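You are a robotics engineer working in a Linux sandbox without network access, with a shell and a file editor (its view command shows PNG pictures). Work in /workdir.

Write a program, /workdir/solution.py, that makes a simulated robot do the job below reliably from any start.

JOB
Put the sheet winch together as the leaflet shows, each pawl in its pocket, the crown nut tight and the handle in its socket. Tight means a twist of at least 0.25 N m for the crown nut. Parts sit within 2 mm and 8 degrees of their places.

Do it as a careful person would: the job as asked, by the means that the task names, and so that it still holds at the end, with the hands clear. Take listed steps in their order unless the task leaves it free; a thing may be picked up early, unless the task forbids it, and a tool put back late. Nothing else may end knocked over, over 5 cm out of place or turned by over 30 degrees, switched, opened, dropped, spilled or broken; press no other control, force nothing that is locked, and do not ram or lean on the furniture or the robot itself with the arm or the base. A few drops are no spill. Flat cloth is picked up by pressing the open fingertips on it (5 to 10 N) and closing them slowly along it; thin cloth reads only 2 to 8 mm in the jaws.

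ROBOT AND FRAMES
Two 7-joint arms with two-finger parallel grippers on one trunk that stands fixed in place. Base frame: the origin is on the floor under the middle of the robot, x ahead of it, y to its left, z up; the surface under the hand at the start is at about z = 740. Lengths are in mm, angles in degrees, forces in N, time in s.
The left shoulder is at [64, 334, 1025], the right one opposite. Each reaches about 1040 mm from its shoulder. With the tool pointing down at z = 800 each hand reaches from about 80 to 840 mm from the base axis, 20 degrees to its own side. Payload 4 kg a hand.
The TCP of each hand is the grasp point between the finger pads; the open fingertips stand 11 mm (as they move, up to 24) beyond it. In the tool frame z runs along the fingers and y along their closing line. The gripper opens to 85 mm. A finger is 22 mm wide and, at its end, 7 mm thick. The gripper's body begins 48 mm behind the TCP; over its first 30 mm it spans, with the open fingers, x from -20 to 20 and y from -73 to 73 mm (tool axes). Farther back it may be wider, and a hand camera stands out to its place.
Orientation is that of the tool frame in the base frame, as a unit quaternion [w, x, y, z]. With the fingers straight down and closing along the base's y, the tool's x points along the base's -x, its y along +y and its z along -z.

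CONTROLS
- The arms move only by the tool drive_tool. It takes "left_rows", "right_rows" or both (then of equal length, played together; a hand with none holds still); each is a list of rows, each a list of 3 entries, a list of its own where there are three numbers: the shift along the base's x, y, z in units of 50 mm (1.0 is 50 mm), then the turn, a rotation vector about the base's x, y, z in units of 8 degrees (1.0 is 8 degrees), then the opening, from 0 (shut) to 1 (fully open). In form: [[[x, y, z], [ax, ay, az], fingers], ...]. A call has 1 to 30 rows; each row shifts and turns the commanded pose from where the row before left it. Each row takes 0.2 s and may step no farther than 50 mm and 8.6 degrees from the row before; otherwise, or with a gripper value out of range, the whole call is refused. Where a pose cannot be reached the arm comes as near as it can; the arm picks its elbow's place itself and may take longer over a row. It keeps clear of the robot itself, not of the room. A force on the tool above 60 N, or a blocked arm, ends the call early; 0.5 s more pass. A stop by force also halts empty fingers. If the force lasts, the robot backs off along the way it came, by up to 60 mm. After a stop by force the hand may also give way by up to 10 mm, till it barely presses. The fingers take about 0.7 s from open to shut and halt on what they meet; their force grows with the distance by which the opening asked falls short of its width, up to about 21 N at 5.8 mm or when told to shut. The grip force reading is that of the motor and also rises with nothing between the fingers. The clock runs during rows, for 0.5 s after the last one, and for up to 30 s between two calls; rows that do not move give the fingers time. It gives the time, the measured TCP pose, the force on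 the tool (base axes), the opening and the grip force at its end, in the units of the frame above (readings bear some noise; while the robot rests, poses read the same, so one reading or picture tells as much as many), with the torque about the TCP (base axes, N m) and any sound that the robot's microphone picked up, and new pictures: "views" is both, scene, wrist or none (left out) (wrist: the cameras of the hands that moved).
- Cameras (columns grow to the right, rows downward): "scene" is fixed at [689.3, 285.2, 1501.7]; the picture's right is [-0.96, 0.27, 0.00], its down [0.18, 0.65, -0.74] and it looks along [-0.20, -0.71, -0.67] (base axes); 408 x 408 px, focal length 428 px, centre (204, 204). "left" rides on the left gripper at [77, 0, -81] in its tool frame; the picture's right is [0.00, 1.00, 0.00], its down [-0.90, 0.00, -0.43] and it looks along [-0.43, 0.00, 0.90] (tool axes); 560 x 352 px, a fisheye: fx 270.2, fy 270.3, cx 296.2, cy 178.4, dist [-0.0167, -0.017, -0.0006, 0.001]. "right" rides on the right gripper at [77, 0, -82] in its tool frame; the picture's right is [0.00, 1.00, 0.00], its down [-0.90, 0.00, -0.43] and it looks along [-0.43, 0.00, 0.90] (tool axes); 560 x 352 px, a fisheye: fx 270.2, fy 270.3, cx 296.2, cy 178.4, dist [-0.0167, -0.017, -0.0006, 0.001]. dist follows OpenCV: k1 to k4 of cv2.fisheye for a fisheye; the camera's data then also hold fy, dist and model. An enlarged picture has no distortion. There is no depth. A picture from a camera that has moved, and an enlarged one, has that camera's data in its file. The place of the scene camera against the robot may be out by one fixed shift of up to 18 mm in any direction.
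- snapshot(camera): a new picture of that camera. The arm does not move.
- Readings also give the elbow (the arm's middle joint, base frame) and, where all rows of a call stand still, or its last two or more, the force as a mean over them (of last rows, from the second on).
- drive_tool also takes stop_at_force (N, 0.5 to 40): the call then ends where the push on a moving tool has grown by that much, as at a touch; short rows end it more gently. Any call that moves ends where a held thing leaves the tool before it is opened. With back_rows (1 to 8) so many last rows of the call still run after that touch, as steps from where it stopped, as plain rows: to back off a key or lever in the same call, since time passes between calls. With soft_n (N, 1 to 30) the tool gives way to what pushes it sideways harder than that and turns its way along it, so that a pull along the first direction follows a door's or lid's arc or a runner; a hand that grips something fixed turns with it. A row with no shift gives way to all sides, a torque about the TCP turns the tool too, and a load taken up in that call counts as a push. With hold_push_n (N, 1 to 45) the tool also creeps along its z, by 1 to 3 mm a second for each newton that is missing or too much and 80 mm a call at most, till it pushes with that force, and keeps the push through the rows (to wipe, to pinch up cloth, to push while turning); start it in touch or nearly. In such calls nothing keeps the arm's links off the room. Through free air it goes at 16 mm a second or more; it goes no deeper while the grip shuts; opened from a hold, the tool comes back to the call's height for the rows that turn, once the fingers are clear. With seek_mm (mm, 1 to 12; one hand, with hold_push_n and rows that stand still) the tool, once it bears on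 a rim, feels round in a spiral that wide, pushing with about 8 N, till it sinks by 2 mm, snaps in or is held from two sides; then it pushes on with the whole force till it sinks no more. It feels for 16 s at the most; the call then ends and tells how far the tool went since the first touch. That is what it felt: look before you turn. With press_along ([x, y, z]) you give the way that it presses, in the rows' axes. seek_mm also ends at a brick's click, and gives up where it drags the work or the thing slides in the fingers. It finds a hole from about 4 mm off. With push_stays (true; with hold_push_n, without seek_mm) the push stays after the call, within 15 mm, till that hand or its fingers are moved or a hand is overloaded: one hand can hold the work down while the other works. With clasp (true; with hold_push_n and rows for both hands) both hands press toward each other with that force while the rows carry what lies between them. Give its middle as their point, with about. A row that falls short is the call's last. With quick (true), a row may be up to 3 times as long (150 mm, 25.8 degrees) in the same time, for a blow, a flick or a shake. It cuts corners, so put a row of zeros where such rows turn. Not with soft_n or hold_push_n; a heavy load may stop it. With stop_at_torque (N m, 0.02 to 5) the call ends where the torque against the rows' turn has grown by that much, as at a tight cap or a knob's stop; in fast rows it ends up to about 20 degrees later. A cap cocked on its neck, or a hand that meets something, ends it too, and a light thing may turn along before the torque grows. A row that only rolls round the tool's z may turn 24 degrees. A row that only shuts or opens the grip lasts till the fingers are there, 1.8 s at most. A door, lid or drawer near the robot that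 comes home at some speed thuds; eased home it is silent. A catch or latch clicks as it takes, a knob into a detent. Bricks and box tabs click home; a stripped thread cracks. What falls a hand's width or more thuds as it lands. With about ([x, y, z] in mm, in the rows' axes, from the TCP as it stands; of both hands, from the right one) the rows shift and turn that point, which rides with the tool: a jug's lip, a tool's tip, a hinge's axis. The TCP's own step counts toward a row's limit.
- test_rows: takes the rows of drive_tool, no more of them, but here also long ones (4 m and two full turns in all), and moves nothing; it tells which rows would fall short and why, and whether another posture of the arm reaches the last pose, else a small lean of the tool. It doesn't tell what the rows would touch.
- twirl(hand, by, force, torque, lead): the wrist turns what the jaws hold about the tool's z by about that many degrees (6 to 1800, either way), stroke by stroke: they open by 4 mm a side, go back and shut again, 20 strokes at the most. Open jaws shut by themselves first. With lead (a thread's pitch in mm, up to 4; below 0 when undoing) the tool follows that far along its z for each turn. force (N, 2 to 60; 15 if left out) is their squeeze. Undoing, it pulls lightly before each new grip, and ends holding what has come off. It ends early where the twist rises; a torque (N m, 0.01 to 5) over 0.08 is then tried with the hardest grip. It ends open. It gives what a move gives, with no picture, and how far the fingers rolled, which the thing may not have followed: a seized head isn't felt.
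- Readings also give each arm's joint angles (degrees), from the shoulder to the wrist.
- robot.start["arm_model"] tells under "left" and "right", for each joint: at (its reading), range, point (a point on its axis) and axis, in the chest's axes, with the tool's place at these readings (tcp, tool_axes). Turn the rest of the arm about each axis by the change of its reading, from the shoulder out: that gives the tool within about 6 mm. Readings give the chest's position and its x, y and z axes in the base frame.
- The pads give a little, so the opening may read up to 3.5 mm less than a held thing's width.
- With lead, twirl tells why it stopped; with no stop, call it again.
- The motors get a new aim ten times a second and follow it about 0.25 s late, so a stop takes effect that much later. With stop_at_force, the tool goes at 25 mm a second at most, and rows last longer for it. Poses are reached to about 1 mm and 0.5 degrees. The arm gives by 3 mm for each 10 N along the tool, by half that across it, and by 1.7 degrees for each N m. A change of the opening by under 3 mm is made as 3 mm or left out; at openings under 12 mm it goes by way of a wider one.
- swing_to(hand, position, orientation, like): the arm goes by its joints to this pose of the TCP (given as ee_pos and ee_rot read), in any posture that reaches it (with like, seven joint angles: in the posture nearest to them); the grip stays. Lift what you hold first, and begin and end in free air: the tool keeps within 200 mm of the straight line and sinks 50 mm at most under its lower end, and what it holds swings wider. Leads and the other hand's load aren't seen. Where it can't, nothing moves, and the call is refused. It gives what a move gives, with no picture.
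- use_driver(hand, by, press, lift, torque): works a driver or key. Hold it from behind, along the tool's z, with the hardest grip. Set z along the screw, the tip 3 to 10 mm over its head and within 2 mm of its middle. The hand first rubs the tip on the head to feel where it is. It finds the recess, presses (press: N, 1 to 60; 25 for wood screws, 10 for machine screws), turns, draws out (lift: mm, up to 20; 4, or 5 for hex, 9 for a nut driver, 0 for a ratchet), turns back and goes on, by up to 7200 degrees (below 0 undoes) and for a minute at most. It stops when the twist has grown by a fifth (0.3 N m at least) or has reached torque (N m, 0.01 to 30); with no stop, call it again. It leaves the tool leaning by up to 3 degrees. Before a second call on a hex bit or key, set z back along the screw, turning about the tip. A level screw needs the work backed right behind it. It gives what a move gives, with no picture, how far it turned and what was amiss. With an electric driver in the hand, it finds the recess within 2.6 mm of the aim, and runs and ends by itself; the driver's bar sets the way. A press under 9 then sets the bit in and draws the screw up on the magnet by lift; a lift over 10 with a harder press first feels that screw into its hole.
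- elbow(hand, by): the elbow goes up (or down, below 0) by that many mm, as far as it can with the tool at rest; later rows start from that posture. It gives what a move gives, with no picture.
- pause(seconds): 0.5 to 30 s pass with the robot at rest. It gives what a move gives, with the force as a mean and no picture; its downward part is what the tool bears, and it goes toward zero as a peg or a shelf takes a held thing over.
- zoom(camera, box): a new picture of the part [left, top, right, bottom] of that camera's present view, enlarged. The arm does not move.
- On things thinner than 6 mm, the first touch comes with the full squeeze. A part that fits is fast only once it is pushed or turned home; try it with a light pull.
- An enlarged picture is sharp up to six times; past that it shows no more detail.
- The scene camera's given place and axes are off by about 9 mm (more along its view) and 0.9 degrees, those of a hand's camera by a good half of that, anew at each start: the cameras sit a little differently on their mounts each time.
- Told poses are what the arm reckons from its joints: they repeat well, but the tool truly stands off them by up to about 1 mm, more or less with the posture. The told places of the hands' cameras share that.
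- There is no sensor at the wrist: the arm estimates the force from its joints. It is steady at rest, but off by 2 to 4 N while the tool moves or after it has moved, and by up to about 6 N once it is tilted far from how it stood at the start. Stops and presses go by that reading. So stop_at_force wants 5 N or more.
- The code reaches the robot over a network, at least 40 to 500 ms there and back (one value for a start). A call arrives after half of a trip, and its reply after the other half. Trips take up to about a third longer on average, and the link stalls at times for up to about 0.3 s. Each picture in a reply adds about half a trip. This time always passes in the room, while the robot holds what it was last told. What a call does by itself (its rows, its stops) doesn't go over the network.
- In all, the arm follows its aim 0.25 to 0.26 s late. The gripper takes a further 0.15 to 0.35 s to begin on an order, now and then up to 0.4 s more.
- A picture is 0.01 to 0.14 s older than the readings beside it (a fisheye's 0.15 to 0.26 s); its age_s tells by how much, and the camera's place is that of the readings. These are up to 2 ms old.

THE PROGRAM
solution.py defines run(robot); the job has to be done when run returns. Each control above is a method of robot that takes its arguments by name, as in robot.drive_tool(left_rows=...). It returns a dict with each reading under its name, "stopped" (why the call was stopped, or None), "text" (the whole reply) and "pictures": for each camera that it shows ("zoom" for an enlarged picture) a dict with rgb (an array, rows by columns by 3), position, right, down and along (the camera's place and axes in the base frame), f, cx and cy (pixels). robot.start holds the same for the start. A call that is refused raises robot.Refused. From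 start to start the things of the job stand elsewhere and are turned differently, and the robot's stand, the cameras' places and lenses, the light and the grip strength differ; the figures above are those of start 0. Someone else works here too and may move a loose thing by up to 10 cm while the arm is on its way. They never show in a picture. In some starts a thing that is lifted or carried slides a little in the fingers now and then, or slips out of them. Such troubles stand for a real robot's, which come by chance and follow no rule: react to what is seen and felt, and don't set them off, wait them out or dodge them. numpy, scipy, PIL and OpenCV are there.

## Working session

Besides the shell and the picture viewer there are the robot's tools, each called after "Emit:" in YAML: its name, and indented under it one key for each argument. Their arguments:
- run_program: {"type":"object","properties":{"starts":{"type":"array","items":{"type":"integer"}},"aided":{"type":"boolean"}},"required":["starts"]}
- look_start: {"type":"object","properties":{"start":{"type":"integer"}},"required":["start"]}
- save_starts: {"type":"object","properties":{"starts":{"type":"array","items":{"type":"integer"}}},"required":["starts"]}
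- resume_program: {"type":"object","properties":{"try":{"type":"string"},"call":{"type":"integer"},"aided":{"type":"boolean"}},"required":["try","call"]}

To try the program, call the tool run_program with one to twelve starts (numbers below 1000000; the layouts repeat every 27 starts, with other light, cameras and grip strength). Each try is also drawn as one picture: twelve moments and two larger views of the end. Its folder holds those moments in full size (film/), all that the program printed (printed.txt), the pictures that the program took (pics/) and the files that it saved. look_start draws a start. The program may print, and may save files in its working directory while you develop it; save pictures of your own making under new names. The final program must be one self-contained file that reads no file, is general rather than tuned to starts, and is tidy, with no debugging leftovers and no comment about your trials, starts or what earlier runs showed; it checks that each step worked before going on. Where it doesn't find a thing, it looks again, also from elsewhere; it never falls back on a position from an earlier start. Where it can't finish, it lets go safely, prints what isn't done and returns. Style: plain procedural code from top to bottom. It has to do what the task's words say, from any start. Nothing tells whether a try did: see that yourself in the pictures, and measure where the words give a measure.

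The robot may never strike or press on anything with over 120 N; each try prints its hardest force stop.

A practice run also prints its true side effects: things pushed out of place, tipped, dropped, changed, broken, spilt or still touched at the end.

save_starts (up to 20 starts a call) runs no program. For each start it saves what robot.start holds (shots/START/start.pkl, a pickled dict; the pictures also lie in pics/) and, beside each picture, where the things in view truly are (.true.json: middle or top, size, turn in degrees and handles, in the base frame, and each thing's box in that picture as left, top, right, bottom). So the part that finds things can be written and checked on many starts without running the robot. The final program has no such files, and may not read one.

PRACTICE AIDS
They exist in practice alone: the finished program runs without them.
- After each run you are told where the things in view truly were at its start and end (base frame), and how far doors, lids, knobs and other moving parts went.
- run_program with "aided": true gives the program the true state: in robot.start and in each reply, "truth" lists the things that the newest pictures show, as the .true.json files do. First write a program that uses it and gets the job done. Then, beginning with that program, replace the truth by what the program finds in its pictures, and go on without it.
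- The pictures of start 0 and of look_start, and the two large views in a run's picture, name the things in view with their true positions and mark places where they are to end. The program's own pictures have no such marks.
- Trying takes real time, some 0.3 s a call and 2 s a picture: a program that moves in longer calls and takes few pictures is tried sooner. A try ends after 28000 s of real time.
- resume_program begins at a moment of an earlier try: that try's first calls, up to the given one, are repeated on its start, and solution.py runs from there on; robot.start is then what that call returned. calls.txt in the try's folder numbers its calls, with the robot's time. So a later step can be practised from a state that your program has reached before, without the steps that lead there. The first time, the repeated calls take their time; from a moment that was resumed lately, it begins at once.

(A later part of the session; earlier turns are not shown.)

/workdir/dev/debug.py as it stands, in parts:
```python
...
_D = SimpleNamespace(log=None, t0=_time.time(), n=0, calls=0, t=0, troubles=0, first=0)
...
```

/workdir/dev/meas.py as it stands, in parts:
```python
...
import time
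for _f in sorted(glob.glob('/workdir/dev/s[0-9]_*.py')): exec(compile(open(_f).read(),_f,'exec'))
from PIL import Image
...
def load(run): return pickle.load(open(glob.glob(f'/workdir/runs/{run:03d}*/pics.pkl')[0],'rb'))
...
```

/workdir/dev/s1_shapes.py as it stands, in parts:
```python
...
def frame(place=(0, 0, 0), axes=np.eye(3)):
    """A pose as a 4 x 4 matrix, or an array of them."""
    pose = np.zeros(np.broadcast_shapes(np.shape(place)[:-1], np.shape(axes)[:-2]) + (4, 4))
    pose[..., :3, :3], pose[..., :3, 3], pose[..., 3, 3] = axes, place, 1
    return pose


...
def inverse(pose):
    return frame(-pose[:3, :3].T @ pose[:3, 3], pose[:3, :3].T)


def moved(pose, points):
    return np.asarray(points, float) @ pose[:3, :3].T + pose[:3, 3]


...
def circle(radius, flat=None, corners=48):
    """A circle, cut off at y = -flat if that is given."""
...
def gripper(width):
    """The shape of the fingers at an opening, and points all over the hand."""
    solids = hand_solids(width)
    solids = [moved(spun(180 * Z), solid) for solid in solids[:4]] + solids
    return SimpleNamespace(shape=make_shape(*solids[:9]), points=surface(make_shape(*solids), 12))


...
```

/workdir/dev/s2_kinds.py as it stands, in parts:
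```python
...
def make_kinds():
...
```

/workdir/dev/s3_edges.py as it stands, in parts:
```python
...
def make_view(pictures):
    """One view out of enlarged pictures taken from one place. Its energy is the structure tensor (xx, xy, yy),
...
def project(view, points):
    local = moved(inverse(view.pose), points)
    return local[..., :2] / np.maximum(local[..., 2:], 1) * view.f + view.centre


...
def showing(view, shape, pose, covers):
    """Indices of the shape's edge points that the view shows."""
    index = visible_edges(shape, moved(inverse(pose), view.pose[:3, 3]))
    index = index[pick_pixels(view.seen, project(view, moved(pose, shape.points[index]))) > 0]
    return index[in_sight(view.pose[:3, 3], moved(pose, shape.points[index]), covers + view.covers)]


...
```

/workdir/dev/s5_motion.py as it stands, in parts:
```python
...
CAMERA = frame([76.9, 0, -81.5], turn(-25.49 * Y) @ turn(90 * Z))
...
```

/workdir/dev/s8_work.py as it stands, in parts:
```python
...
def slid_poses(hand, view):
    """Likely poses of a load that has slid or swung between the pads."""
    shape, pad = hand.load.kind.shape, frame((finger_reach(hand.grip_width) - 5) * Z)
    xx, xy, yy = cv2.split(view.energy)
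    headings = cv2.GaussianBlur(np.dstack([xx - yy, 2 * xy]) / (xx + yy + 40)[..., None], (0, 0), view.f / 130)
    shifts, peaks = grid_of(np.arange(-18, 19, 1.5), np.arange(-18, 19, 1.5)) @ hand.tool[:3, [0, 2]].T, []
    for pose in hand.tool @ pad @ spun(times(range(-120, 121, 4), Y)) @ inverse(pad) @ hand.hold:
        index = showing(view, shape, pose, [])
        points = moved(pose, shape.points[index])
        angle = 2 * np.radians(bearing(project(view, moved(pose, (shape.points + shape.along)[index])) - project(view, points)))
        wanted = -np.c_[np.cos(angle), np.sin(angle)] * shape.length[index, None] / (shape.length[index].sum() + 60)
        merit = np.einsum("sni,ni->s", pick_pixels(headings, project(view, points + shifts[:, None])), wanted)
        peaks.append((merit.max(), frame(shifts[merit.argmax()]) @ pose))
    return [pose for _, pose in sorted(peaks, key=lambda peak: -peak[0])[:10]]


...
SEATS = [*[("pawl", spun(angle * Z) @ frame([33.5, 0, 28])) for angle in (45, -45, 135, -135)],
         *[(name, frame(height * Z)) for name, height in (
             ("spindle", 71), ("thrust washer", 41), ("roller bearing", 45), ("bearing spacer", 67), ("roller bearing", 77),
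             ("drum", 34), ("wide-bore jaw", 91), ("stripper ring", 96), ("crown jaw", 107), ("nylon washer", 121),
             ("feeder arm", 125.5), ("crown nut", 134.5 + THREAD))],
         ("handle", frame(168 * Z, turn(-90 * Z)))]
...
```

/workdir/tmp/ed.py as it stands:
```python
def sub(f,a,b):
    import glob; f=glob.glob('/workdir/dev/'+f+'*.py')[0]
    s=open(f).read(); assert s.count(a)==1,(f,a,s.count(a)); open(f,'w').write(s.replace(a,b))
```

```bash
cd /workdir && cat dev/s3_edges.py dev/s4_search.py
```

```text
# ---------------------------------------------------------------- fitting shapes to the edges in pictures

LOOSE = (20, 20, 20, 20, 20, 20)


def camera_pose(picture):
    axes = np.c_[picture["right"], picture["down"], picture["along"]]
    return frame(picture["position"], Rotation.from_matrix(axes).as_matrix())


def make_view(pictures):
    """One view out of enlarged pictures taken from one place. Its energy is the structure tensor (xx, xy, yy),
    without smooth shading, scaled so that the grain is about 1, and zero where no picture reaches."""
    pose, pictures = camera_pose(pictures[-1]), sorted(pictures, key=lambda picture: picture["f"])
    f = pictures[len(pictures) // 2]["f"]
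    spans = np.array([([[0, 0], p["rgb"].shape[1::-1]] - np.array([p["cx"], p["cy"]])) * f / p["f"] for p in pictures])
    corner = spans[:, 0].min(0)
    width, height = np.round(spans[:, 1].max(0) - corner).astype(int)
    rgb, energy = np.zeros((height, width, 3), np.uint8), np.zeros((height, width, 3), np.float32)
    seen = np.zeros((height, width), np.uint8)
    for picture, span in zip(pictures, spans - corner):
        (left, top), (right, bottom), scale = *np.round(span).astype(int), f / picture["f"]
        warp = np.c_[scale * np.eye(2), span[0] - [left, top] + (scale - 1) / 2]
        warped = cv2.warpAffine(np.ascontiguousarray(picture["rgb"], np.uint8), warp, (right - left, bottom - top),
                                flags=cv2.INTER_CUBIC, borderMode=cv2.BORDER_REPLICATE)
        smooth = cv2.GaussianBlur(np.sqrt(warped.astype(np.float32) + 20), (0, 0), 1.0)
        gx, gy = cv2.Scharr(smooth, -1, 1, 0)[3:-3, 3:-3], cv2.Scharr(smooth, -1, 0, 1)[3:-3, 3:-3]
        tensor = cv2.merge([cv2.transform(a * b, np.ones((1, 3))) for a, b in ((gx, gx), (gx, gy), (gy, gy))])
        steepness = np.sqrt(tensor[..., 0] + tensor[..., 2]) + 1e-3
        grain = max(float(np.percentile(steepness[::3, ::3], 20)), 0.55)
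        shading = cv2.erode(cv2.blur(steepness, (3, 3)), np.ones((7, 7), np.uint8))
        tensor *= np.square(np.maximum(1 - shading / steepness, 0) / grain)[..., None]
        inside = np.s_[top + 3:bottom - 3, left + 3:right - 3]
        rgb[inside], energy[inside], seen[inside] = warped[3:-3, 3:-3], tensor, 1
    return SimpleNamespace(pose=pose, f=f, centre=-corner - 0.5, rgb=rgb, seen=seen, energy=energy, covers=[])


def project(view, points):
    local = moved(inverse(view.pose), points)
    return local[..., :2] / np.maximum(local[..., 2:], 1) * view.f + view.centre


def pick_pixels(image, pixels):
    column, row = np.moveaxis(np.clip(np.round(pixels), 0, np.array(image.shape[1::-1]) - 1).astype(int), -1, 0)
    return image[row, column]


def sample(image, pixels):
    pixels = pixels.astype(np.float32)
    return cv2.remap(image, pixels[..., 0], pixels[..., 1], cv2.INTER_LINEAR, borderMode=cv2.BORDER_REPLICATE)


def in_sight(eye, points, covers):
    """Which points none of the covers (shape and pose) hides from the eye."""
    clear = np.ones(len(points), bool)
    for shape, pose in covers:
        local_eye, local = moved(inverse(pose), eye), moved(inverse(pose), points)
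        bounds = (np.array([shape.vertices.min(0), shape.vertices.max(0)])[:, None] - local_eye) / (local - local_eye + 1e-9)
        near = clear & (bounds.min(0).max(1) < np.minimum(bounds.max(0).min(1), 0.998))
        if near.any():
            clear[near] = ~hidden_by(shape, local_eye, local[near])
    return clear


def showing(view, shape, pose, covers):
    """Indices of the shape's edge points that the view shows."""
    index = visible_edges(shape, moved(inverse(pose), view.pose[:3, 3]))
    index = index[pick_pixels(view.seen, project(view, moved(pose, shape.points[index]))) > 0]
    return index[in_sight(view.pose[:3, 3], moved(pose, shape.points[index]), covers + view.covers)]


def match_edges(view, points, along, reach):
    """For model edge points: the direction in which each is measured, the way to the best edge in the picture
    (mm), that edge's strength (0 to 1), and the size of a pixel there."""
    local, pixels = moved(inverse(view.pose), points), project(view, points)
    pixel = np.maximum(local[:, 2:], 20) / view.f
    normal = unit(project(view, points + 0.1 * along) - pixels)[:, ::-1] * [1, -1]
    span = int(1.6 * reach / np.median(pixel) + 3)
    steps = np.arange(-span, span + 1)
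    energy = sample(view.energy, pixels[:, None] + steps[:, None] * normal[:, None])
    nx, ny = normal[:, :1], normal[:, 1:]
    across = np.maximum(energy[..., 0] * nx * nx + 2 * energy[..., 1] * nx * ny + energy[..., 2] * ny * ny, 0)
    askew = np.sqrt(np.maximum(energy[..., 0] + energy[..., 2] - across, 0))[:, 1:-1]
    across = np.sqrt(across)
    before, here, after = across[:, :-2], across[:, 1:-1], across[:, 2:]
    peak = (here >= before) & (here > after)
    offset = (steps[1:-1] + 0.5 * peak * (after - before) / np.maximum(2 * here - before - after, 1e-6)) * pixel
    strength = np.maximum(here - 2 * askew - 1.5, 0) * peak
    strength = strength / (strength + 3)
    best = np.arange(len(points)), np.argmax(strength * np.exp(-(offset / np.maximum(reach, pixel)) ** 2), 1)
    direction = np.c_[normal, -np.sum(normal * local[:, :2], 1) / local[:, 2]] @ view.pose[:3, :3].T
    return direction, np.where(strength[best] > 0, offset[best], 0), strength[best], pixel[:, 0]


def refine(shape, pose, views, covers, reach, slack=LOOSE):
    """Fit a shape to the views, from up to reach mm off. Slack is how far it is likely to be from the given pose,
    along and about the base's axes. Gives the pose and a score: the share of its edges that were found,
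    among those of the headings that did worst."""
    middle, shift, axes = moved(pose, shape.middle), np.zeros(3), np.eye(3)
    margin = [shape.radius * view.f / size(middle - view.pose[:3, 3]) for view in views]
    views = [view for view, extra in zip(views, margin)
             if (abs(project(view, middle) - np.array(view.seen.shape[::-1]) / 2) < np.array(view.seen.shape[::-1]) / 2 + extra).all()]
    fitted = pose
    for step, reach in enumerate(np.geomspace(reach, 0.4, int(4 + 3 * np.log(reach / 0.4)))):
        if step % 3 == 0:
            shown = [(view, index) for view in views for index in [showing(view, shape, fitted, covers)] if len(index)]
        if not shown:
            return pose, 0.0
        matches = []
        for view, index in shown:
            points, along = moved(fitted, shape.points[index]), shape.along[index] @ fitted[:3, :3].T
            length = shape.length[index] * size(np.cross(along, unit(points - view.pose[:3, 3])))
            matches.append((points, length, *match_edges(view, points, along, reach)))
        points, length, direction, offset, strength, pixel = map(np.concatenate, zip(*matches))
        blur = np.maximum(reach, pixel)
        weight = length * strength / (1 + (1.5 * offset / blur) ** 2) / (4 * blur ** 2)
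        slope = np.c_[direction, np.radians(np.cross(points - middle - shift, direction))]
        prior = 1 / np.square(slack)
        change = np.linalg.solve(slope.T @ (slope * weight[:, None]) + np.diag(prior),
                                 slope.T @ (weight * offset) - prior * np.r_[shift, turn_vector(axes)])
        shift, axes = shift + change[:3], turn(change[3:]) @ axes
        fitted = frame(middle + shift - axes @ middle, axes) @ pose
    found = length * strength * np.exp(-((offset - slope @ change) / (0.5 + pixel)) ** 2)
    across = direction @ null_space([sum(unit(view.pose[:3, 3] - middle) for view, _ in shown)])
    facing = (unit(across) @ circle(1, corners=12)[:6].T) ** 4
    return fitted, np.sort(found @ facing / (length @ facing + min(shape.radius / 3, 18)))[:2].mean()


def distance_between(shape, first, second):
    """How far the farthest bit of a shape moves from one pose to another."""
    return size(moved(first, shape.vertices) - moved(second, shape.vertices)).max()


def best_fit(shape, pose, views, covers, reach, slack, tries, trust=0.0):
    """Like refine, but begun afresh a number of times from near the best fit so far. With trust, each mm away from
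    the given pose counts that much against a fit, and every other try begins there."""
    def merit(fit):
        return fit[1] - trust * distance_between(shape, pose, fit[0])

    chance = np.random.default_rng(0)
    best = refine(shape, pose, views, covers, reach, slack)
    for attempt in range(tries):
        start = pose if trust and attempt % 2 == 0 else best[0]
        jolt, middle = chance.uniform(0.15, 1) * reach * bool(attempt or not trust), moved(start, shape.middle)
        axes = turn(np.minimum(40 * jolt / shape.radius, np.divide(slack[3:], 3)) * chance.normal(size=3))
        shift = 0.4 * chance.normal(size=3) + 0.7 * chance.normal() * unit(views[0].pose[:3, 3] - middle)
        start = frame(middle + shift * np.minimum(jolt, slack[:3]) - axes @ middle, axes) @ start
        best = max(best, refine(shape, start, views, covers, max(jolt, 1.2), slack), key=merit)
    return best


# ---------------------------------------------------------------- searching for things

BINS = 8
FOUND = 0.27


def sketch(shape, side):
    """An even sample of the edges that show from one of the sides: points and their directions."""
    if side not in shape.sketches:
        index = visible_edges(shape, shape.middle + 2000 * SIDES[side] + 0.1)
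        length = np.cumsum(shape.length[index] * size(np.cross(shape.along[index], SIDES[side])))
        index = index[np.searchsorted(length, (np.arange(120) + 0.5) / 120 * length[-1])]
        shape.sketches[side] = shape.points[index], shape.along[index]
    return shape.sketches[side]


def blank_out(view, shape, pose, edges_only=False, stroke=5):
    """Take what a known thing accounts for out of the view, so that it is not mistaken for another."""
    outlines = shape.triangles
    if edges_only:
        index = visible_edges(shape, moved(inverse(pose), view.pose[:3, 3]))
        outlines = shape.points[index, None] + (shape.along * shape.length[:, None])[index, None] * [[-0.5], [0.5]]
    outlines = moved(pose, outlines)
    outlines = np.round(project(view, outlines[(moved(inverse(view.pose), outlines)[..., 2] > 2).all(1)])).astype(np.int32)
    mask = cv2.polylines(np.zeros_like(view.seen), list(outlines), True, 1, stroke)
    for outline in [] if edges_only else outlines:
        cv2.fillConvexPoly(mask, outline, 1)
    view.energy[mask > 0] = 0


def trace_edges(view):
    """The edges in a view: the slant of the ray to each, its heading on a level plane, and its strength."""
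    xx, xy, yy = cv2.split(view.energy)
    power, angle = cv2.cartToPolar(xx - yy, 2 * xy)
    gx, gy = cv2.polarToCart(np.minimum(np.sqrt(power), 500), angle / 2)
    row, column = np.nonzero(cv2.Canny((gx * 20).astype(np.int16), (gy * 20).astype(np.int16), 40, 70, L2gradient=True))
    rays = np.c_[(np.c_[column, row] - view.centre) / view.f, np.ones(len(row))] @ view.pose[:3, :3].T
    tangents = np.c_[gy[row, column], -gx[row, column]] @ view.pose[:3, :2].T
    slant = rays[:, :2] / np.maximum(-rays[:, 2:], 1e-3)
    order = np.argsort(slant[:, 0])
    power = power[row, column][order]
    return slant[order], bearing(np.cross(Z, np.cross(rays, tangents)))[order], power / (power + 30)


def edge_maps(edges, eye, middle, cell, half):
    """Edges cast on the level plane round the middle, as one blurred map for each heading, less the clutter."""
    slant, heading, strength = edges
    drop = eye[2] - middle[2]
    near = slice(*np.searchsorted(slant[:, 0], (middle[0] - eye[0] + np.array([-half, half]) * cell) / drop))
    cells = np.round((eye[:2] - middle[:2] + slant[near] * drop) / cell).astype(int)
    inside = abs(cells[:, 1]) <= half
    cells, heading, strength = cells[inside] + half, heading[near][inside] * BINS / 180, strength[near][inside]
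    maps = np.zeros((2 * half + 1, 2 * half + 1, BINS), np.float32)
    for step in (-1, 0, 1):
        nearest = np.round(heading).astype(int) + step
        np.add.at(maps, (cells[:, 0], cells[:, 1], nearest % BINS), strength * np.exp(-(heading - nearest) ** 2))
    return maps


def rough_poses(kind, attitudes, sights, area, level, cell, tile=100):
    """Slide the kind in each attitude over an area (points), tile by tile. Gives the best scores with their poses."""
    height = np.median(swept(attitudes, kind.shape.points[kind.shape.crease][::20])[..., 2])
    reach, templates, peaks = int(tile / 2 / cell) + 1, {}, []
    for place in np.unique(np.round(area[:, :2] / tile), axis=0) * tile:
        middle, total, count = np.r_[place, level + height], 0, 0.7
        ground = middle + cell * np.dstack([*np.mgrid[-reach:reach + 1, -reach:reach + 1], np.zeros((2 * reach + 1,) * 2)])
        for view, edges in sights:
            eye = view.pose[:3, 3] - middle
            side, distance = SIDE_TREE.query(unit(eye))[1], 1.3 ** round(np.log(size(eye)) / np.log(1.3))
            seen = pick_pixels(view.seen, project(view, ground)).ravel()
            if SIDES[side, 2] < 0.4 or seen.mean() < 0.2:
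                continue
            if (side, distance) not in templates:
                templates[side, distance] = template(kind.shape, frame(-height * Z) @ attitudes, distance * SIDES[side], cell)
            weights, cells, margin = templates[side, distance]
            maps = edge_maps(edges, view.pose[:3, 3], middle, cell, reach + margin)
            maps = np.tanh(cv2.GaussianBlur(maps, (0, 0), 0.8) * (3 * size(eye) / view.f / cell))
            maps = (maps - cv2.blur(maps, (9, 9)).mean(2, keepdims=True)).astype(np.float32).transpose(2, 0, 1).copy()
            windows = sliding_window_view(maps, ground.shape[:2], axis=(1, 2))[cells].reshape(len(cells[0]), -1)
            total, count = total + (weights @ windows) * seen, count + seen
        if np.ndim(total):
            score = (total.max(0) / count).reshape(ground.shape[:2])
            for index in np.flatnonzero((score >= cv2.dilate(score, np.ones((9, 9)))) & (score > 0.1)):
                pose = frame(ground.reshape(-1, 3)[index] - height * Z) @ attitudes[total[:, index].argmax()]
                peaks.append((score.flat[index], pose))
    return peaks


def template(shape, attitudes, eye, cell):
    """For each attitude, the weights of the cells (heading, x, y) on z = 0 that its edges cover, seen from the eye."""
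    sides = SIDE_TREE.query(unit(eye) @ attitudes[:, :3, :3])[1]
    points, along = np.swapaxes([sketch(shape, side) for side in sides], 0, 1)
    cast, ahead = (eye - rays * eye[2] / rays[..., 2:] for rays in (swept(attitudes, p) - eye for p in (points, points + along)))
    x, y, _ = np.moveaxis(np.round(cast / cell).astype(int), -1, 0)
    heading = np.round(bearing(ahead - cast) * BINS / 180).astype(int) % BINS
    margin = max(abs(x).max(), abs(y).max())
    layout = (BINS, 2 * margin + 1, 2 * margin + 1)
    used, column = np.unique(np.ravel_multi_index((heading, x + margin, y + margin), layout).ravel(), return_inverse=True)
    rarity = 1 / (5 + np.take_along_axis((heading[..., None] == np.arange(BINS)).sum(1), heading, 1))
    rarity /= rarity.sum(1, keepdims=True)
    weights = csr_matrix((rarity.ravel(), (np.arange(x.size) // x.shape[1], column)), dtype=np.float32)
    return weights, np.unravel_index(used, layout), margin


def best_apart(kind, peaks, count):
    """The poses of the best peaks that lie apart from each other."""
    poses = []
    for _, pose in sorted(peaks, key=lambda peak: -peak[0]):
        middle = moved(pose, kind.shape.middle)
        if len(poses) < count and all(size(middle - moved(other, kind.shape.middle)) > kind.shape.radius / 3 for other in poses):
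            poses.append(pose)
    return poses


def candidates(job, kind, sights, area, effort):
    """Likely poses: at rest where the kind usually lies (effort 0), on top of something (1), or leaning anyhow (2)."""
    cell, yaws = float(np.clip(kind.shape.radius / 12, 1.5, 6)), job.heading + np.arange(0, 360, 12)
    levels = job.table + (np.arange(0, 40, 3 * cell) if effort else np.array([kind.lift]))
    ups = [Z] if kind.round and not effort else kind.rests
    if kind.name == "leaflet":
        ups, yaws, levels = [Z], job.heading + np.arange(-30, 31, 2), [job.table]
    attitudes = resting(kind, ups, yaws)
    poses = best_apart(kind, [peak for level in levels for peak in rough_poses(kind, attitudes, sights, area, level, cell)], 15)
    if effort < 2 or not poses or kind.name == "leaflet":
        return poses
    attitudes = resting(kind, distinct(SIDES, kind.twins, 11), yaws)
    attitudes = attitudes[swept(attitudes, kind.shape.middle[None])[:, 0, 2] < 65]
    area = swept(np.array(poses[:8]), kind.shape.middle[None])[:, 0]
    return best_apart(kind, [peak for level in levels for peak in rough_poses(kind, attitudes, sights, area, level, cell)], 15)


def likely_fits(job, kind, views, sights, area, effort):
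    """Candidates fitted to the views, without those that score low or stray from the way they were taken to lie."""
    for guess in candidates(job, kind, sights, area, effort):
        pose, score = best_fit(kind.shape, guess, views, covers_of(job), min(kind.shape.radius / 7, 10), LOOSE, effort)
        rise = moved(pose, kind.shape.middle)[2] - moved(guess, kind.shape.middle)[2]
        DEBUG("fit", kind, pose, score, effort)  # DEV
        if (score > FOUND + 0.06 * bool(effort) and angle_between(pose[2, :3], guess[2, :3]) < (10, 20, 40)[effort]
                and (effort or abs(rise) < 2 + kind.shape.radius / 40)):
            yield score, kind, pose


def close_fit(job, thing, pose, views, tries):
    """The thing's pose and its score. If lying at rest on the bench fits about as well as any pose, that is taken."""
    kind, covers = thing.kind, covers_of(job, thing)
    pose, score = best_fit(kind.shape, pose, views, covers, 2 + kind.shape.radius / 40, LOOSE, tries)
    rests = (kind.rests @ kind.twins[:, :3, :3]).reshape(-1, 3) @ pose[:3, :3].T
    axes = turn(turn_between(rests[rests[:, 2].argmax()], Z)) @ pose[:3, :3]
    place = moved(pose, kind.shape.middle) - axes @ kind.shape.middle
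    lying = frame(np.r_[place[:2], job.table - (kind.hull @ axes[2]).min()], axes)
    if distance_between(kind.shape, lying, pose) < 6:
        lying, merit = best_fit(kind.shape, lying, views, covers, 1.5, (5, 5, 0.1, 0.1, 0.1, 10), 2)
        if merit > 0.85 * score:
            return lying, max(merit, score)
    return pose, score


def search(job, views, area, most_effort):
    """Find the things whose places are not known. Plain little ones come late: they resemble pieces of the others."""
    for view in views:
        for cover in view.covers:
            blank_out(view, *cover, stroke=25)
        for thing in located(job):
            blank_out(view, thing.kind.shape, thing.pose, thing.kind.name in ("base", "racks"))
    groups = {"leaflet": "leaflet", "thrust washer": "washers", "nylon washer": "washers", "pawl": "pawls"}
    for group, effort in (("leaflet", 0), ("others", 0), ("washers", 0), ("others", 1), ("others", 2), ("washers", 1),
                          ("washers", 2), *[("pawls", effort) for effort in range(most_effort + 1)]):
        lost = [thing for thing in job.things if thing.pose is None and groups.get(thing.kind.name, "others") == group]
        sights = [(view, trace_edges(view)) for view in views if lost]
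        fits = [fit for kind in {thing.kind.name: thing.kind for thing in lost}.values()
                for fit in likely_fits(job, kind, views, sights, area, effort)]
        for score, kind, pose in sorted(fits, key=lambda fit: -fit[0]):
            thing = next((thing for thing in lost if thing.kind is kind and thing.pose is None), None)
            if thing and refine(kind.shape, pose, views, covers_of(job), 0.5)[1] > max(FOUND, 0.7 * score):
                thing.pose, score = close_fit(job, thing, pose, views, 6)
                DEBUG("found", kind, thing.pose, score, effort)  # DEV
                for view in views:
                    blank_out(view, kind.shape, thing.pose)
```

```bash
cd /workdir && python - <<'E'
exec(open('tmp/ed.py').read())
sub('s8',"@ hand.tool[:3, [0, 2]].T, []","@ hand.tool[:3, [0, 2, 1]].T, []")
E
python tmp/an.py 020 3 2>&1 | grep -v -E 'CRASH|Error|^$' | cut -c1-150 | head -90
```

```text
Traceback (most recent call last):
  File "/workdir/tmp/an.py", line 5, in <module>
    L=[re.sub(r'\[ ','[',re.sub(' +',' ',l.strip())) for l in open(d+'/log.txt')]; print('==',d.split('/')[-1],'real',L[-1].split()[0])
                                                                                                                      ~~~~~~~~~~~~~^^^
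```

```bash
cd /workdir && sed -i "s|for l in open(d+'/log.txt')\]|for l in open(d+'/log.txt') if re.match(r' *\\\\d+ c\\\\d',l)]|" tmp/an.py && python tmp/an.py 020 3 2>&1 | grep -v -E 'CRASH|Error|^$' | cut -c1-150 | head -90
```

```text
== 020_start31 real 735
c96 plan pawl right cost 5.48 w 23.0 lean 0 0 hold [4. 0. 24.2] at [525.7 77.4 770.3] to [673.6 -57. 766.9] [-0. -0. 1.]
c102 v008 pick pawl 0.51 [0.2 -0.6 -0.4] [-0.8 -0.2 -0.4]
c104 grip 0.0 23.0 [0. -0.8 0.6]
c106 : the pawl was not gripped
c255 v029 held thrust washer 0.26 [-0. -0.5 1.1] [-0.4 -0.2 0. ]
== 020_start55 real 1639
c190 v021 pick spindle 0.63 [-0.8 0.1 -0.1] [0.5 -0. -1.9]
c192 grip 20.0 20.0 [-0.2 -0.4 0.5]
c195 call row 28 (left hand): the held thing left the tool;  heard: thud
c195 : the spindle slipped out of the fingers
c204 v022 seat spindle 0.14 [0.3 0.5 -0.7] [-1.4 3. 0.7]
c204 v023 post spindle 0.17 [-2.5 4. -1.7] [4.1 9.3 -1.4]
c297 v024 seat spindle 0.14 [-0.5 -0.4 0.3] [2.4 -1.6 0.1]
c297 v025 post spindle 0.14 [-1. -1.5 54.1] [-7.4 3.3 3.3]
c301 v026 pick handle 0.69 [-0.1 0.8 0.1] [-0. -0.2 0.1]
c303 grip 11.2 11.0 [0. -0.5 0.3]
c304 NO ROUTE left [777.2 364.1 819.1] [752.3 227.9 827.8] [0.7 0.6 -0.3]
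c304 : the left hand cannot get there
c306 call row 6 (left hand): the held thing left the tool;  heard: thud
c381 v027 seat spindle 0.1 [-0.4 -0.4 1.3] [-0.4 0.5 0. ]
c381 v028 post spindle 0.12 [-3.2 -3.1 1.6] [-4.4 4.9 -0.3]
c463 v029 seat spindle 0.1 [-0. 0.3 1.2] [0.6 0.3 0.7]
c463 v030 post spindle 0.13 [-3.2 -3. 1.5] [-4.2 4.9 -1.1]
c479 call drive_tool None heard: thud
c565 v037 pick wide-bore jaw 0.74 [0.1 0.1 -0.1] [-0. -0.1 -0.5]
c567 grip 51.2 52.0 [0.1 -0. 0.7]
c572 v038 held wide-bore jaw 0.65 [0. 0.1 -0.4] [0.2 -0.2 -0.1]
c594 : no spindle was found
c603 v039 seat spindle 0.11 [0. 0.4 1.8] [0.1 -0.3 0.5]
c603 v040 post spindle 0.13 [-2.9 -5.3 1.8] [-8.2 4.5 -0.7]
c685 v041 seat spindle 0.08 [-0. -0.1 1.4] [0.2 -0.1 0. ]
c685 v042 post spindle 0.15 [-2.5 0.1 64. ] [-1.1 -3.3 -5.4]
== 020_start56 real 255
== 020_start57 real 391
== 020_start61 real 167
== 020_start64 real 637
== 020_start65 real 641
c124 plan pawl right cost 10.86 w 23.0 lean 21 21 hold [-9. 0. 26.2] at [549.4 -111.6 774.2] to [673.2 -153.9 767.3] [0. -0. 1.]
c127 v012 pick pawl 0.53 [-0.4 0.4 -0.3] [-0.2 -0.1 -0.3]
c129 grip 0.0 23.0 [0.1 0.5 0.1]
c131 : the pawl was not gripped
c183 STEP 3 pawl
c183 NO PLAN pawl True
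c183 NO PLAN pawl False
c183 : there is no way to take hold of the pawl
c183 NO PLAN pawl True
c183 NO PLAN pawl False
c183 : there is no way to take hold of the pawl
c250 NO PLAN pawl True
c250 NO PLAN pawl False
c250 : there is no way to take hold of the pawl
== 020_start66 real 537
c165 v014 pick pawl 0.31 [-0.4 0.1 -0.1] [0. -0.1 -0.5]
== 020_start67 real 64
== 020_start69 real 132
== 020_start70 real 146
== 020_start72 real 563
c139 plan pawl right cost 4.39 w 23.0 lean 0 0 hold [4. 0. 24.2] at [591.2 -214.6 770.6] to [543.3 -482.9 766.9] [-0. 0. 1.]
c143 v013 pick pawl 0.53 [0.4 -0.1 0. ] [0.1 -0.1 1.1]
c145 grip 0.0 23.0 [-0.2 -0.2 0.3]
c147 : the pawl was not gripped
c149 call test_rows None right hand would fall short: row 8, 9, 10 (row 8: joint 1 at its end (1 is at the shoulder); short by 3.0
c176 v016 held pawl 0.32 [-0.1 -1. -1. ] [-1. 0.1 0.2]
```

```bash
cd /workdir && for s in 31 65 72; do echo == $s; sed 's/  */ /g' runs/020_start$s/log.txt | grep -A9 'not gripped' | grep -E 'pawl' | cut -c1-150 | head -6;  done; echo; sed 's/  */ /g' runs/020_start55/log.txt | grep -B5 -A8 'spindle slipped' | cut -c1-170; grep -E 'found' runs/020_start55/log.txt | sed 's/  */ /g' | tail -n 8 | cut -c1-130
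```

```text
== 31
 342 c106 t147 PRINT Trying again: the pawl was not gripped
 363 c117 t166 review pawl [663.9 182.1 746.3] up [0. 0. 1.] 0.26 0
 363 c117 t166 review pawl [574. 230.3 746.3] up [0. 0. 1.] 0.42 0
 363 c117 t166 review pawl [620.3 202. 746.3] up [0. 0. 1.] 0.44 0
 364 c117 t166 found pawl [577.8 131.1 746.3] up [-0. 0. 1.] 0.37 0
 439 c126 t206 review pawl [577.9 131.4 746.2] up [-0. -0. 1.] 0.49 0
== 65
 449 c131 t210 PRINT Trying again: the pawl was not gripped
 466 c141 t226 review pawl [522.1 60.8 746.7] up [ 0. -0. 1.] 0.49 0
 466 c141 t226 review pawl [ 658.3 -218.1 746.7] up [ 0. -0. 1.] 0.44 0
 468 c141 t226 found pawl [551.8 -22.8 746.7] up [ 0. -0. 1.] 0.41 0
 468 c141 t226 NO PLAN pawl True
 469 c141 t226 plan pawl right cost 6.09 w 23.0 lean 9 9 hold [ 0. 0. 26.2] at [555. -26. 772.5] to [ 673.2 -153.9 767.3] [ 0. -0. 1.]
== 72
 496 c147 t282 PRINT Trying again: the pawl was not gripped
 524 c163 t318 review pawl [ 716.4 -131.6 746.6] up [0. 0. 1.] 0.41 0
 526 c163 t318 found pawl [ 654.6 -230.8 746.4] up [0. 0. 1.] 0.43 0
 526 c163 t318 plan pawl right cost 5.52 w 23.0 lean 9 10 hold [ 0. 0. 26.2] at [ 651.7 -234.4 772.2] to [ 543.3 -482.9 766.9] [-0. 0. 1.]

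 534 c186 t334 plan spindle left cost 1.6 w 20.0 lean 11 9 hold [ 6.5 0. 56.8] at [706.2 456.5 853.4] to [515.6 473.6 810.9] [0. 0. 1.]
 536 c187 t337 call elbow None
 541 c190 t343 v021 pick spindle 0.63 [-0.8 0.1 -0.1] [ 0.5 -0. -1.9]
 547 c192 t350 grip 20.0 20.0 [-0.2 -0.4 0.5]
 558 c195 t359 call drive_tool stopped in row 28 (left hand): the held thing left the tool; the commanded pose is now the measured one heard: thud
 558 c195 t359 PRINT Trying again: the spindle slipped out of the fingers
 574 c204 t375 align [ 0.1 -0. 0.4] 0.64
 574 c204 t375 align [ 0.1 -0.2 -0.3] 0.55
 574 c204 t375 align [-0.3 -0. 0. ] 0.5
 574 c204 t375 v022 seat spindle 0.14 [ 0.3 0.5 -0.7] [-1.4 3. 0.7]
 576 c204 t375 v023 post spindle 0.17 [-2.5 4. -1.7] [ 4.1 9.3 -1.4]
 579 c205 t380 call elbow None
 590 c214 t391 review roller bearing [601.8 389.5 751.1] up [-0. 0. 1.] 0.06 0
 590 c214 t391 review wide-bore jaw [404.4 405.2 747.8] up [ 0. -0. 1.] 0.59 0
 201 c84 t78 found pawl [657.8 605.4 747.3] up [ 0. -0. 1.] 0.48 0
 201 c84 t78 found pawl [433.8 299.5 747.3] up [-0. -0. 1.] 0.43 0
 202 c84 t78 found pawl [332.4 653.1 747.2] up [-0. 0. 1.] 0.4 0
 202 c84 t78 found pawl [502.4 731.6 747.2] up [0. 0. 1.] 0.38 0
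 621 c223 t414 found roller bearing [637.3 317.2 751.1] up [-0. 0. 1.] 0.55 0
 908 c372 t599 found handle [758.3 390.7 758. ] up [-0. -1. -0.1] 0.54 0
1159 c487 t797 found handle [203.1 627.7 753.7] up [-0. -1. 0.1] 0.57 0
1460 c594 t1059 PRINT Trying again: no spindle was found
```

```bash
cd /workdir && ls runs/020_start55/film runs/020_start55/pics | head -30 | tr '\n' ' '; ls runs/020_start55/pics | wc -l; sed -n 193,216p runs/020_start55/calls.txt | cut -c1-110; cat tmp/t9.py | head -40; cat tmp/t6.py | head -50
```

```text
runs/020_start55/film: 00_0s.png 01_40s.png 02_60s.png 03_132s.png 04_205s.png 05_292s.png 06_363s.png 07_507s.png 08_735s.png 09_957s.png 10_1066s.png 11_1202s.png  runs/020_start55/pics: 000_left.json 000_left.png 000_right.json 000_right.png 000_scene.json 000_scene.png 010_zoom.json 010_zoom.png 011_zoom.json 011_zoom.png 012_zoom.json 012_zoom.png 013_zoom.json 013_zoom.png 017_zoom.json 690
193 353.1 s drive_tool
194 353.7 s test_rows
195 359.7 s drive_tool
196 360.1 s test_rows
197 363.2 s drive_tool
198 363.4 s zoom
199 363.9 s test_rows
200 368.2 s drive_tool
201 368.4 s zoom
202 368.9 s test_rows
203 375.4 s drive_tool
204 375.6 s zoom
205 380.2 s elbow
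206 380.6 s test_rows
207 384.3 s drive_tool
208 384.5 s zoom
209 385.1 s test_rows
210 388.0 s drive_tool
211 388.2 s zoom
212 388.8 s test_rows
213 391.3 s drive_tool
214 391.4 s zoom
215 403.5 s test_rows
216 406.9 s drive_tool
"why no plan: t9.py world:name ..."
import sys; __name__='x'
exec(open('/workdir/tmp/t6.py').read())
def why(t,P=None):
    kind=t.kind; pts=cloud(located(job,t)); tree=cKDTree(cloud([t])[:-1])
    print(kind.name,'bench',moved(inverse(job.base.pose),middle_of(t)),'low %.1f'%(moved(t.pose,kind.hull)[:,2].min()-job.table),'x',t.pose[:3,0],'base',job.base.pose[:2,3],[(o.kind.name,int(d)) for o in located(job,t) for d in [tree.query(cloud([o]))[0].min()] if d<40])
    twins=t.pose@kind.twins; twins=twins[twins[:,2,2]>twins[:,2,2].max()-1]
    for g in kind.grips:
        holds,c=grasps(kind,g); out=[]
        for h in job.hands:
          for tag,e in [('',(APPROACH,twins,0,rise_to_clear(job,t,t.pose)))]+([('put',(RETREAT,P.poses,P.extras,P.rises))] if P else []):
            E=stop_options(job,h,g.width,holds,*e); al=np.argwhere(np.isfinite(E.cost)); best=(-99,0)
            for r,cc in al[np.random.permutation(len(al))[:150]]:
                L=moved(inverse(E.tools[r,cc]),pts); L=L[(abs(L[:,:2])<125).all(1)]
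                R=np.array([gap([p],L).min(initial=99) for p in E.space]); best=max(best,(R.min(),R.argmin()))
            out.append('%s%s %d room %.1f/%d'%(h.name[0],tag,len(al),*best))
        print('   w',g.width,g.point,len(holds),' | '.join(out))
if ARGS and ':' in ARGS[0]:
  for a in ARGS:
    n,name=a.split(':'); job=world(n)
    for nm,seat in SEATS:
        if nm==name: break
        t=next((t for t in loose(job) if t.kind.name==nm),None)
        if t: t.pose=job.base.pose@seat; t.fixed=True
    for t in loose(job):
        if t.kind.name==name: why(t,seat_places(job,t,job.base.pose@seat) if 'washer' in name else None)
import sys; ARGS=sys.argv[1:]; MAIN=__name__=='__main__'; __name__='x'
exec(open('/workdir/tmp/t7.py').read()); print=_builtins.print
def go(h,goal):
    c=route(job,h,goal); DEBUG('route',h,goal,c)
    if c is None: pickle.dump(([(t.kind.name,t.pose) for t in job.things],{k:(v.kind.name if k=='load' and v else v) for k,v in vars(h).items()},goal),open('/workdir/tmp/noroute_%s.pkl'%h.name,'wb'))
    at(h,goal)
def at(h,goal): h.tool=goal; h.joints[6]=h.roll_sign*posture(h,goal)[3]
def home(h): way=turn(np.sign(h.shoulder[1])*60*Z); return frame(h.shoulder+way@[400,0,75],way@turn(180*X))
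def do(t,P,b):
    h=b.hand; at(h,home(h)); h.width=h.opening=opening_for(b.width); go(h,drawn_back(b.pose@b.grasp,APPROACH)); r=rise_to_clear(job,t,t.pose); t.pose=None
    at(h,frame(r*Z)@b.pose@b.grasp); h.load=t; h.hold=inverse(b.grasp); h.opening=0; h.width=b.width; q=P.poses[b.place]@b.grasp
    stops=frame(P.rises[b.place]*Z)@q@frame(times([0,-35,35],Y)); hid=[not in_sight((s@CAMERA)[:3,3],(s@h.hold)[None,:3,3],covers_of(job))[0] for s in stops]; stops=stops[np.argsort(strain(h,stops)+9*np.array(hid)+[0,3,3])]; go(h,next((s for s in stops if route(job,h,s)),stops[0]))
    h.load=None; t.pose=P.poses[b.place]; h.width=h.opening=opening_for(b.width); at(h,drawn_back(q,RETREAT)); go(h,home(h))
def settle(t):
    k=t.kind; e=toppled(k,t.pose[None,2,:3])[0]; R=(k.rests@k.twins[:,:3,:3]).reshape(-1,3); up=R[(R@e).argmax()]
    if angle_between(up,e)>12: up=e
    R=t.pose[:3,:3]@turn(turn_between(up,t.pose[2,:3])); t.pose=frame(np.r_[(middle_of(t)-R@k.shape.middle)[:2],job.table-(k.hull@R[2]).min()],R)
def step(name,seat,most=4):
    job.seat=seat
    for it in range(most):
        t=next((t for t in loose(job) if t.kind.name==name),None)
        if t is None: return 'missing'
        top=on_top_of(job,t); P=seat_places(job,t,seat); b=None if top else plan_carry(job,t,P)
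        if b:
            do(t,P,b)
            if P.final[b.place]: t.pose=seat; t.fixed=True; return it
            continue
        u=top or t; P=free_places(job,u); b=plan_carry(job,u,P)
        if not b: break
        do(u,P,b); settle(u)
    r='FAIL %s at %s up %s'%(name,middle_of(t),t.pose[2,:3]); t.pose=seat; t.fixed=True; return r
if MAIN:
  for n in ARGS:
    job=world(n); print('WORLD',n); job.seat=job.base.pose
    for t in loose(job):
        if abs(moved(t.pose,t.kind.hull)[:,2].min()-job.table)<2.5 and angle_between((t.kind.rests@t.kind.twins[:,:3,:3]).reshape(-1,3),t.pose[2,:3]).min()<8: settle(t)
    for t in loose(job):
        if size(cloud([t])[:,:2]-job.base.pose[:2,3]).min()<70:
            P=free_places(job,t); b=plan_carry(job,t,P); print('  => clear',t.kind.name,bool(b))
            if b: do(t,P,b); settle(t)
    for name,seat in SEATS:
        r=step(name,job.base.pose@seat)
        if r: print('  =>',name,r)
```

```bash
cd /workdir && cat tmp/t7.py; ls runs/020_start55/pics | grep png | awk -F_ '$1>195 && $1<230' | tr '\n' ' '; cat runs/020_start55/pics/208_zoom.json; python - <<'E'
import cv2,numpy as np
ims=[cv2.resize(cv2.imread(f'/workdir/runs/020_start55/pics/{n}_zoom.png'),(480,480)) for n in (217,220,223)]
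cv2.imwrite('/workdir/tmp/m.png',np.hstack(ims))
E
```

```text
exec(open('/workdir/dev/meas.py').read()); import os; os.chdir('/workdir/tmp'); exec(open('/workdir/dev/debug.py').read()); _D.log=sys.stdout
K=make_kinds()
def world(n):
    if '_' in str(n):
        s=pickle.load(open(sorted(glob.glob(f'/workdir/runs/{n}/job00.pkl'))[-1],'rb')); th=[SimpleNamespace(kind=K[k],pose=p,last=l,fixed=f) for k,p,l,f in s.pop('things')]
        return SimpleNamespace(things=th,base=th[0],racks=th[1],**s)
    n=int(n)
    st=pickle.load(open(f'/workdir/shots/{n%27}/start.pkl','rb'))
    things=[SimpleNamespace(kind=K[k],pose=p,last=None,fixed=i<3) for i,(k,p) in enumerate(pickle.load(open(f'/workdir/tmp/world_{n}.pkl','rb')))]
    job=SimpleNamespace(hands=[make_hand(st,h) for h in('left','right')],things=things,base=things[0],table=740.,chance=np.random.default_rng(0)); note(job,st)
    for h in job.hands: h.calibrated=True
    return job
if __name__=='__main__':
    job=world(int(sys.argv[1])); k=K['pawl']
    for g in k.grips[:2]:
      holds,c=grasps(k,g)
      seat=job.base.pose@SEATS[int(sys.argv[2])][1]; pts=cloud([job.base]); sp=hand_space(g.width,g.width+10,65)
      for h,cc in zip(holds,c):
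        t=seat@h
        rooms=np.array([gap([p],moved(inverse(t),pts)).min() for p in sp])
        if rooms[:12].min()>float(sys.argv[3]):
            print(g.width,'z',h[:3,2].round(2),'x',h[:3,0].round(1),'at',h[:3,3],'c%.1f'%cc,'rooms',rooms.round(0).clip(-20,20).astype(int),*['%s %.1f/%d'%(H.name[0],np.min([spare(H,q) for q in (t,t@BACK)]),np.min([spare(H,q) for q in (t,t@BACK)],0).argmin()) for H in job.hands])
198_zoom.png 199_zoom.png 204_zoom.png 207_zoom.png 212_zoom.png 216_zoom.png 221_zoom.png cat: runs/020_start55/pics/208_zoom.json: No such file or directory
[ WARN:0@0.009] global loadsave.cpp:275 findDecoder imread_('/workdir/runs/020_start55/pics/217_zoom.png'): can't open/read file: check file path/integrity
Traceback (most recent call last):
  File "<stdin>", line 2, in <module>
cv2.error: OpenCV(4.12.0) /io/opencv/modules/imgproc/src/resize.cpp:4208: error: (-215:Assertion failed) !ssize.empty() in function 'resize'
```

View /workdir/tmp/m.png

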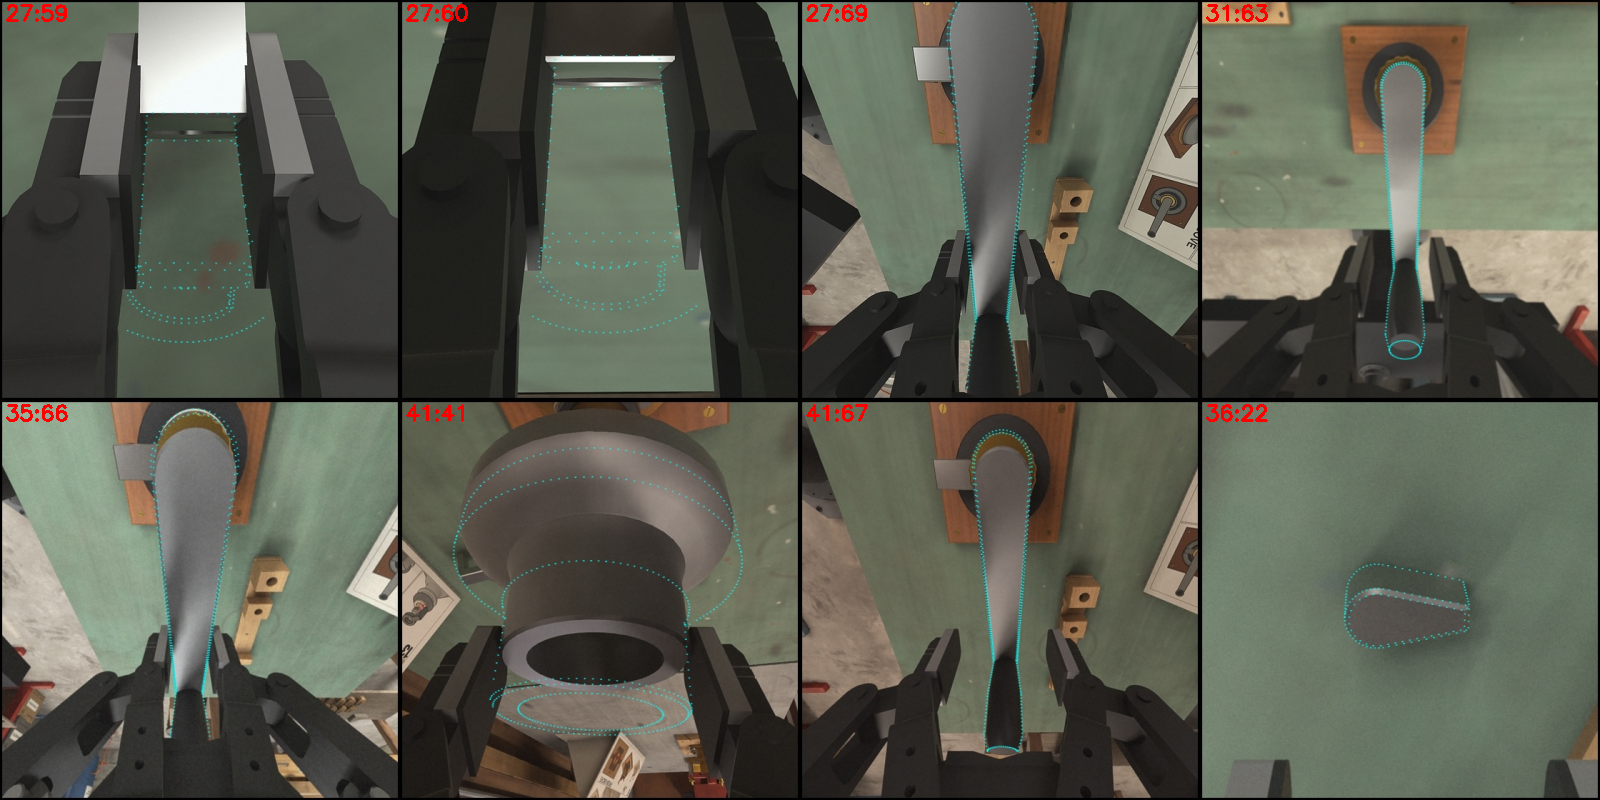

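```bash
cd /workdir && head -c 600 runs/020_start55/pics/207_zoom.json; echo; head -8 dev/meas.py | cut -c1-200; cat > tmp/rp.py <<'E'
"replay helpers: job_at(run,step), view_at(run,[calls],job)"
import sys,glob,json,pickle,os,time
ARGS=sys.argv[1:]
exec(''.join(open(f).read() for f in sorted(glob.glob('/workdir/dev/s[0-9]_*.py')))); os.chdir('/workdir/tmp'); exec(open('/workdir/dev/debug.py').read()); _D.log=sys.stdout; print=_builtins.print
K=make_kinds()
def job_at(run,step):
    s=pickle.load(open(f'/workdir/runs/{run}/job{step:02d}.pkl','rb')); th=[SimpleNamespace(kind=K[k],pose=p,last=l,fixed=f) for k,p,l,f in s.pop('things')]
    j=SimpleNamespace(things=th,base=th[0],racks=th[1],**s); j.seat=j.base.pose@SEATS[step][1]; return j
def pic_no(run,call):
    L=[l.split() for l in open(f'/workdir/runs/{run}/calls.txt') if l[0].isdigit()]
    return sum(1 for l in L if int(l[0])<=call and l[3]!='test_rows')
def pic(run,call):
    p=f'/workdir/runs/{run}/pics/{pic_no(run,call):03d}_zoom'; d=json.load(open(p+'.json')); d['rgb']=cv2.imread(p+'.png')[...,::-1]; return d
def view_at(run,calls,hand,width=85):
    v=make_view([pic(run,c) for c in calls]); v.told=frame(hand.offset)@v.pose; v.pose=v.told@hand.mount; v.covers=[(gripper(round(width)).shape,v.told@inverse(CAMERA))]; return v
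def draw(views,items=(),S=480,cols=4):
    ims=[]
    for v in views:
        im=v.rgb[...,::-1].copy()
        for n,(sh,pose) in enumerate(items(v) if callable(items) else items):
            for u in project(v,moved(pose,sh.points[showing(v,sh,pose,[])])): cv2.circle(im,tuple(int(x*16) for x in u),8,[(255,255,0),(0,0,255),(0,255,255)][n%3],-1,cv2.LINE_AA,4)
        s=S/max(im.shape[:2]); im=cv2.resize(im,None,fx=s,fy=s,interpolation=cv2.INTER_AREA); o=np.zeros((S,S,3),np.uint8); o[:im.shape[0],:im.shape[1]]=im; cv2.putText(o,getattr(v,'tag',''),(5,20),0,.6,(0,0,255),2); ims.append(o)
    c=min(len(ims),cols)
    while len(ims)%c: ims.append(0*ims[0])
    cv2.imwrite('/workdir/tmp/m.png',np.vstack([np.hstack(ims[i:i+c]) for i in range(0,len(ims),c)]))
def load_p(path):
    d=pickle.load(open(path,'rb')); rgb=cv2.imdecode(d['jpg'],1); P=d['pose']
    v=make_view([dict(rgb=rgb[3:-3,3:-3],f=d['f'],cx=d['centre'][0]+0.5-3,cy=d['centre'][1]+0.5-3,position=P[:3,3],right=P[:3,0],down=P[:3,1],along=P[:3,2])])
    w=d['load'] or min(d['width']); v.covers=[(gripper(round(w)).shape,d['tool'])]; v.tag=path.split('start')[-1][:-4]
    return SimpleNamespace(view=v,kind=K[d['kind']],covers=[(K[k].shape,p) for k,p in d['things']],**{k:d[k] for k in('fit','score','ref','tool','load','things')})
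E
cat > tmp/r1.py <<'E'
exec(open('/workdir/tmp/rp.py').read())
run='020_start55'; job=job_at(run,4); h=job.hands[0]
views=[view_at(run,[c],h) for c in (208,211,214,217,220,223)]
draw(views,cols=3)
E
export OMP_NUM_THREADS=1; python tmp/r1.py
```

```text
{"position": [561.0, 687.3, 1081.7], "right": [0.5367, -0.6865, 0.4906], "down": [-0.8021, -0.2347, 0.5491], "along": [-0.2617, -0.6883, -0.6766], "f": 687.4, "cx": 280.5, "cy": 427.7, "age_s": 0.257}
import pickle,glob,sys
import time
for _f in sorted(glob.glob('/workdir/dev/s[0-9]_*.py')): exec(compile(open(_f).read(),_f,'exec'))
from PIL import Image
np.set_printoptions(precision=2,suppress=True,linewidth=200)
def load(run): return pickle.load(open(glob.glob(f'/workdir/runs/{run:03d}*/pics.pkl')[0],'rb'))
def in_picture(v,u): return pick_pixels(v.seen,u)>0
def mkview(p,x=np.zeros(6)):Traceback (most recent call last):
  File "/workdir/tmp/r1.py", line 3, in <module>
    views=[view_at(run,[c],h) for c in (208,211,214,217,220,223)]
           ~~~~~~~^^^^^^^^^^^
  File "<string>", line 15, in view_at
  File "<string>", line 13, in pic
FileNotFoundError: [Errno 2] No such file or directory: '/workdir/runs/020_start55/pics/169_zoom.json'
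```

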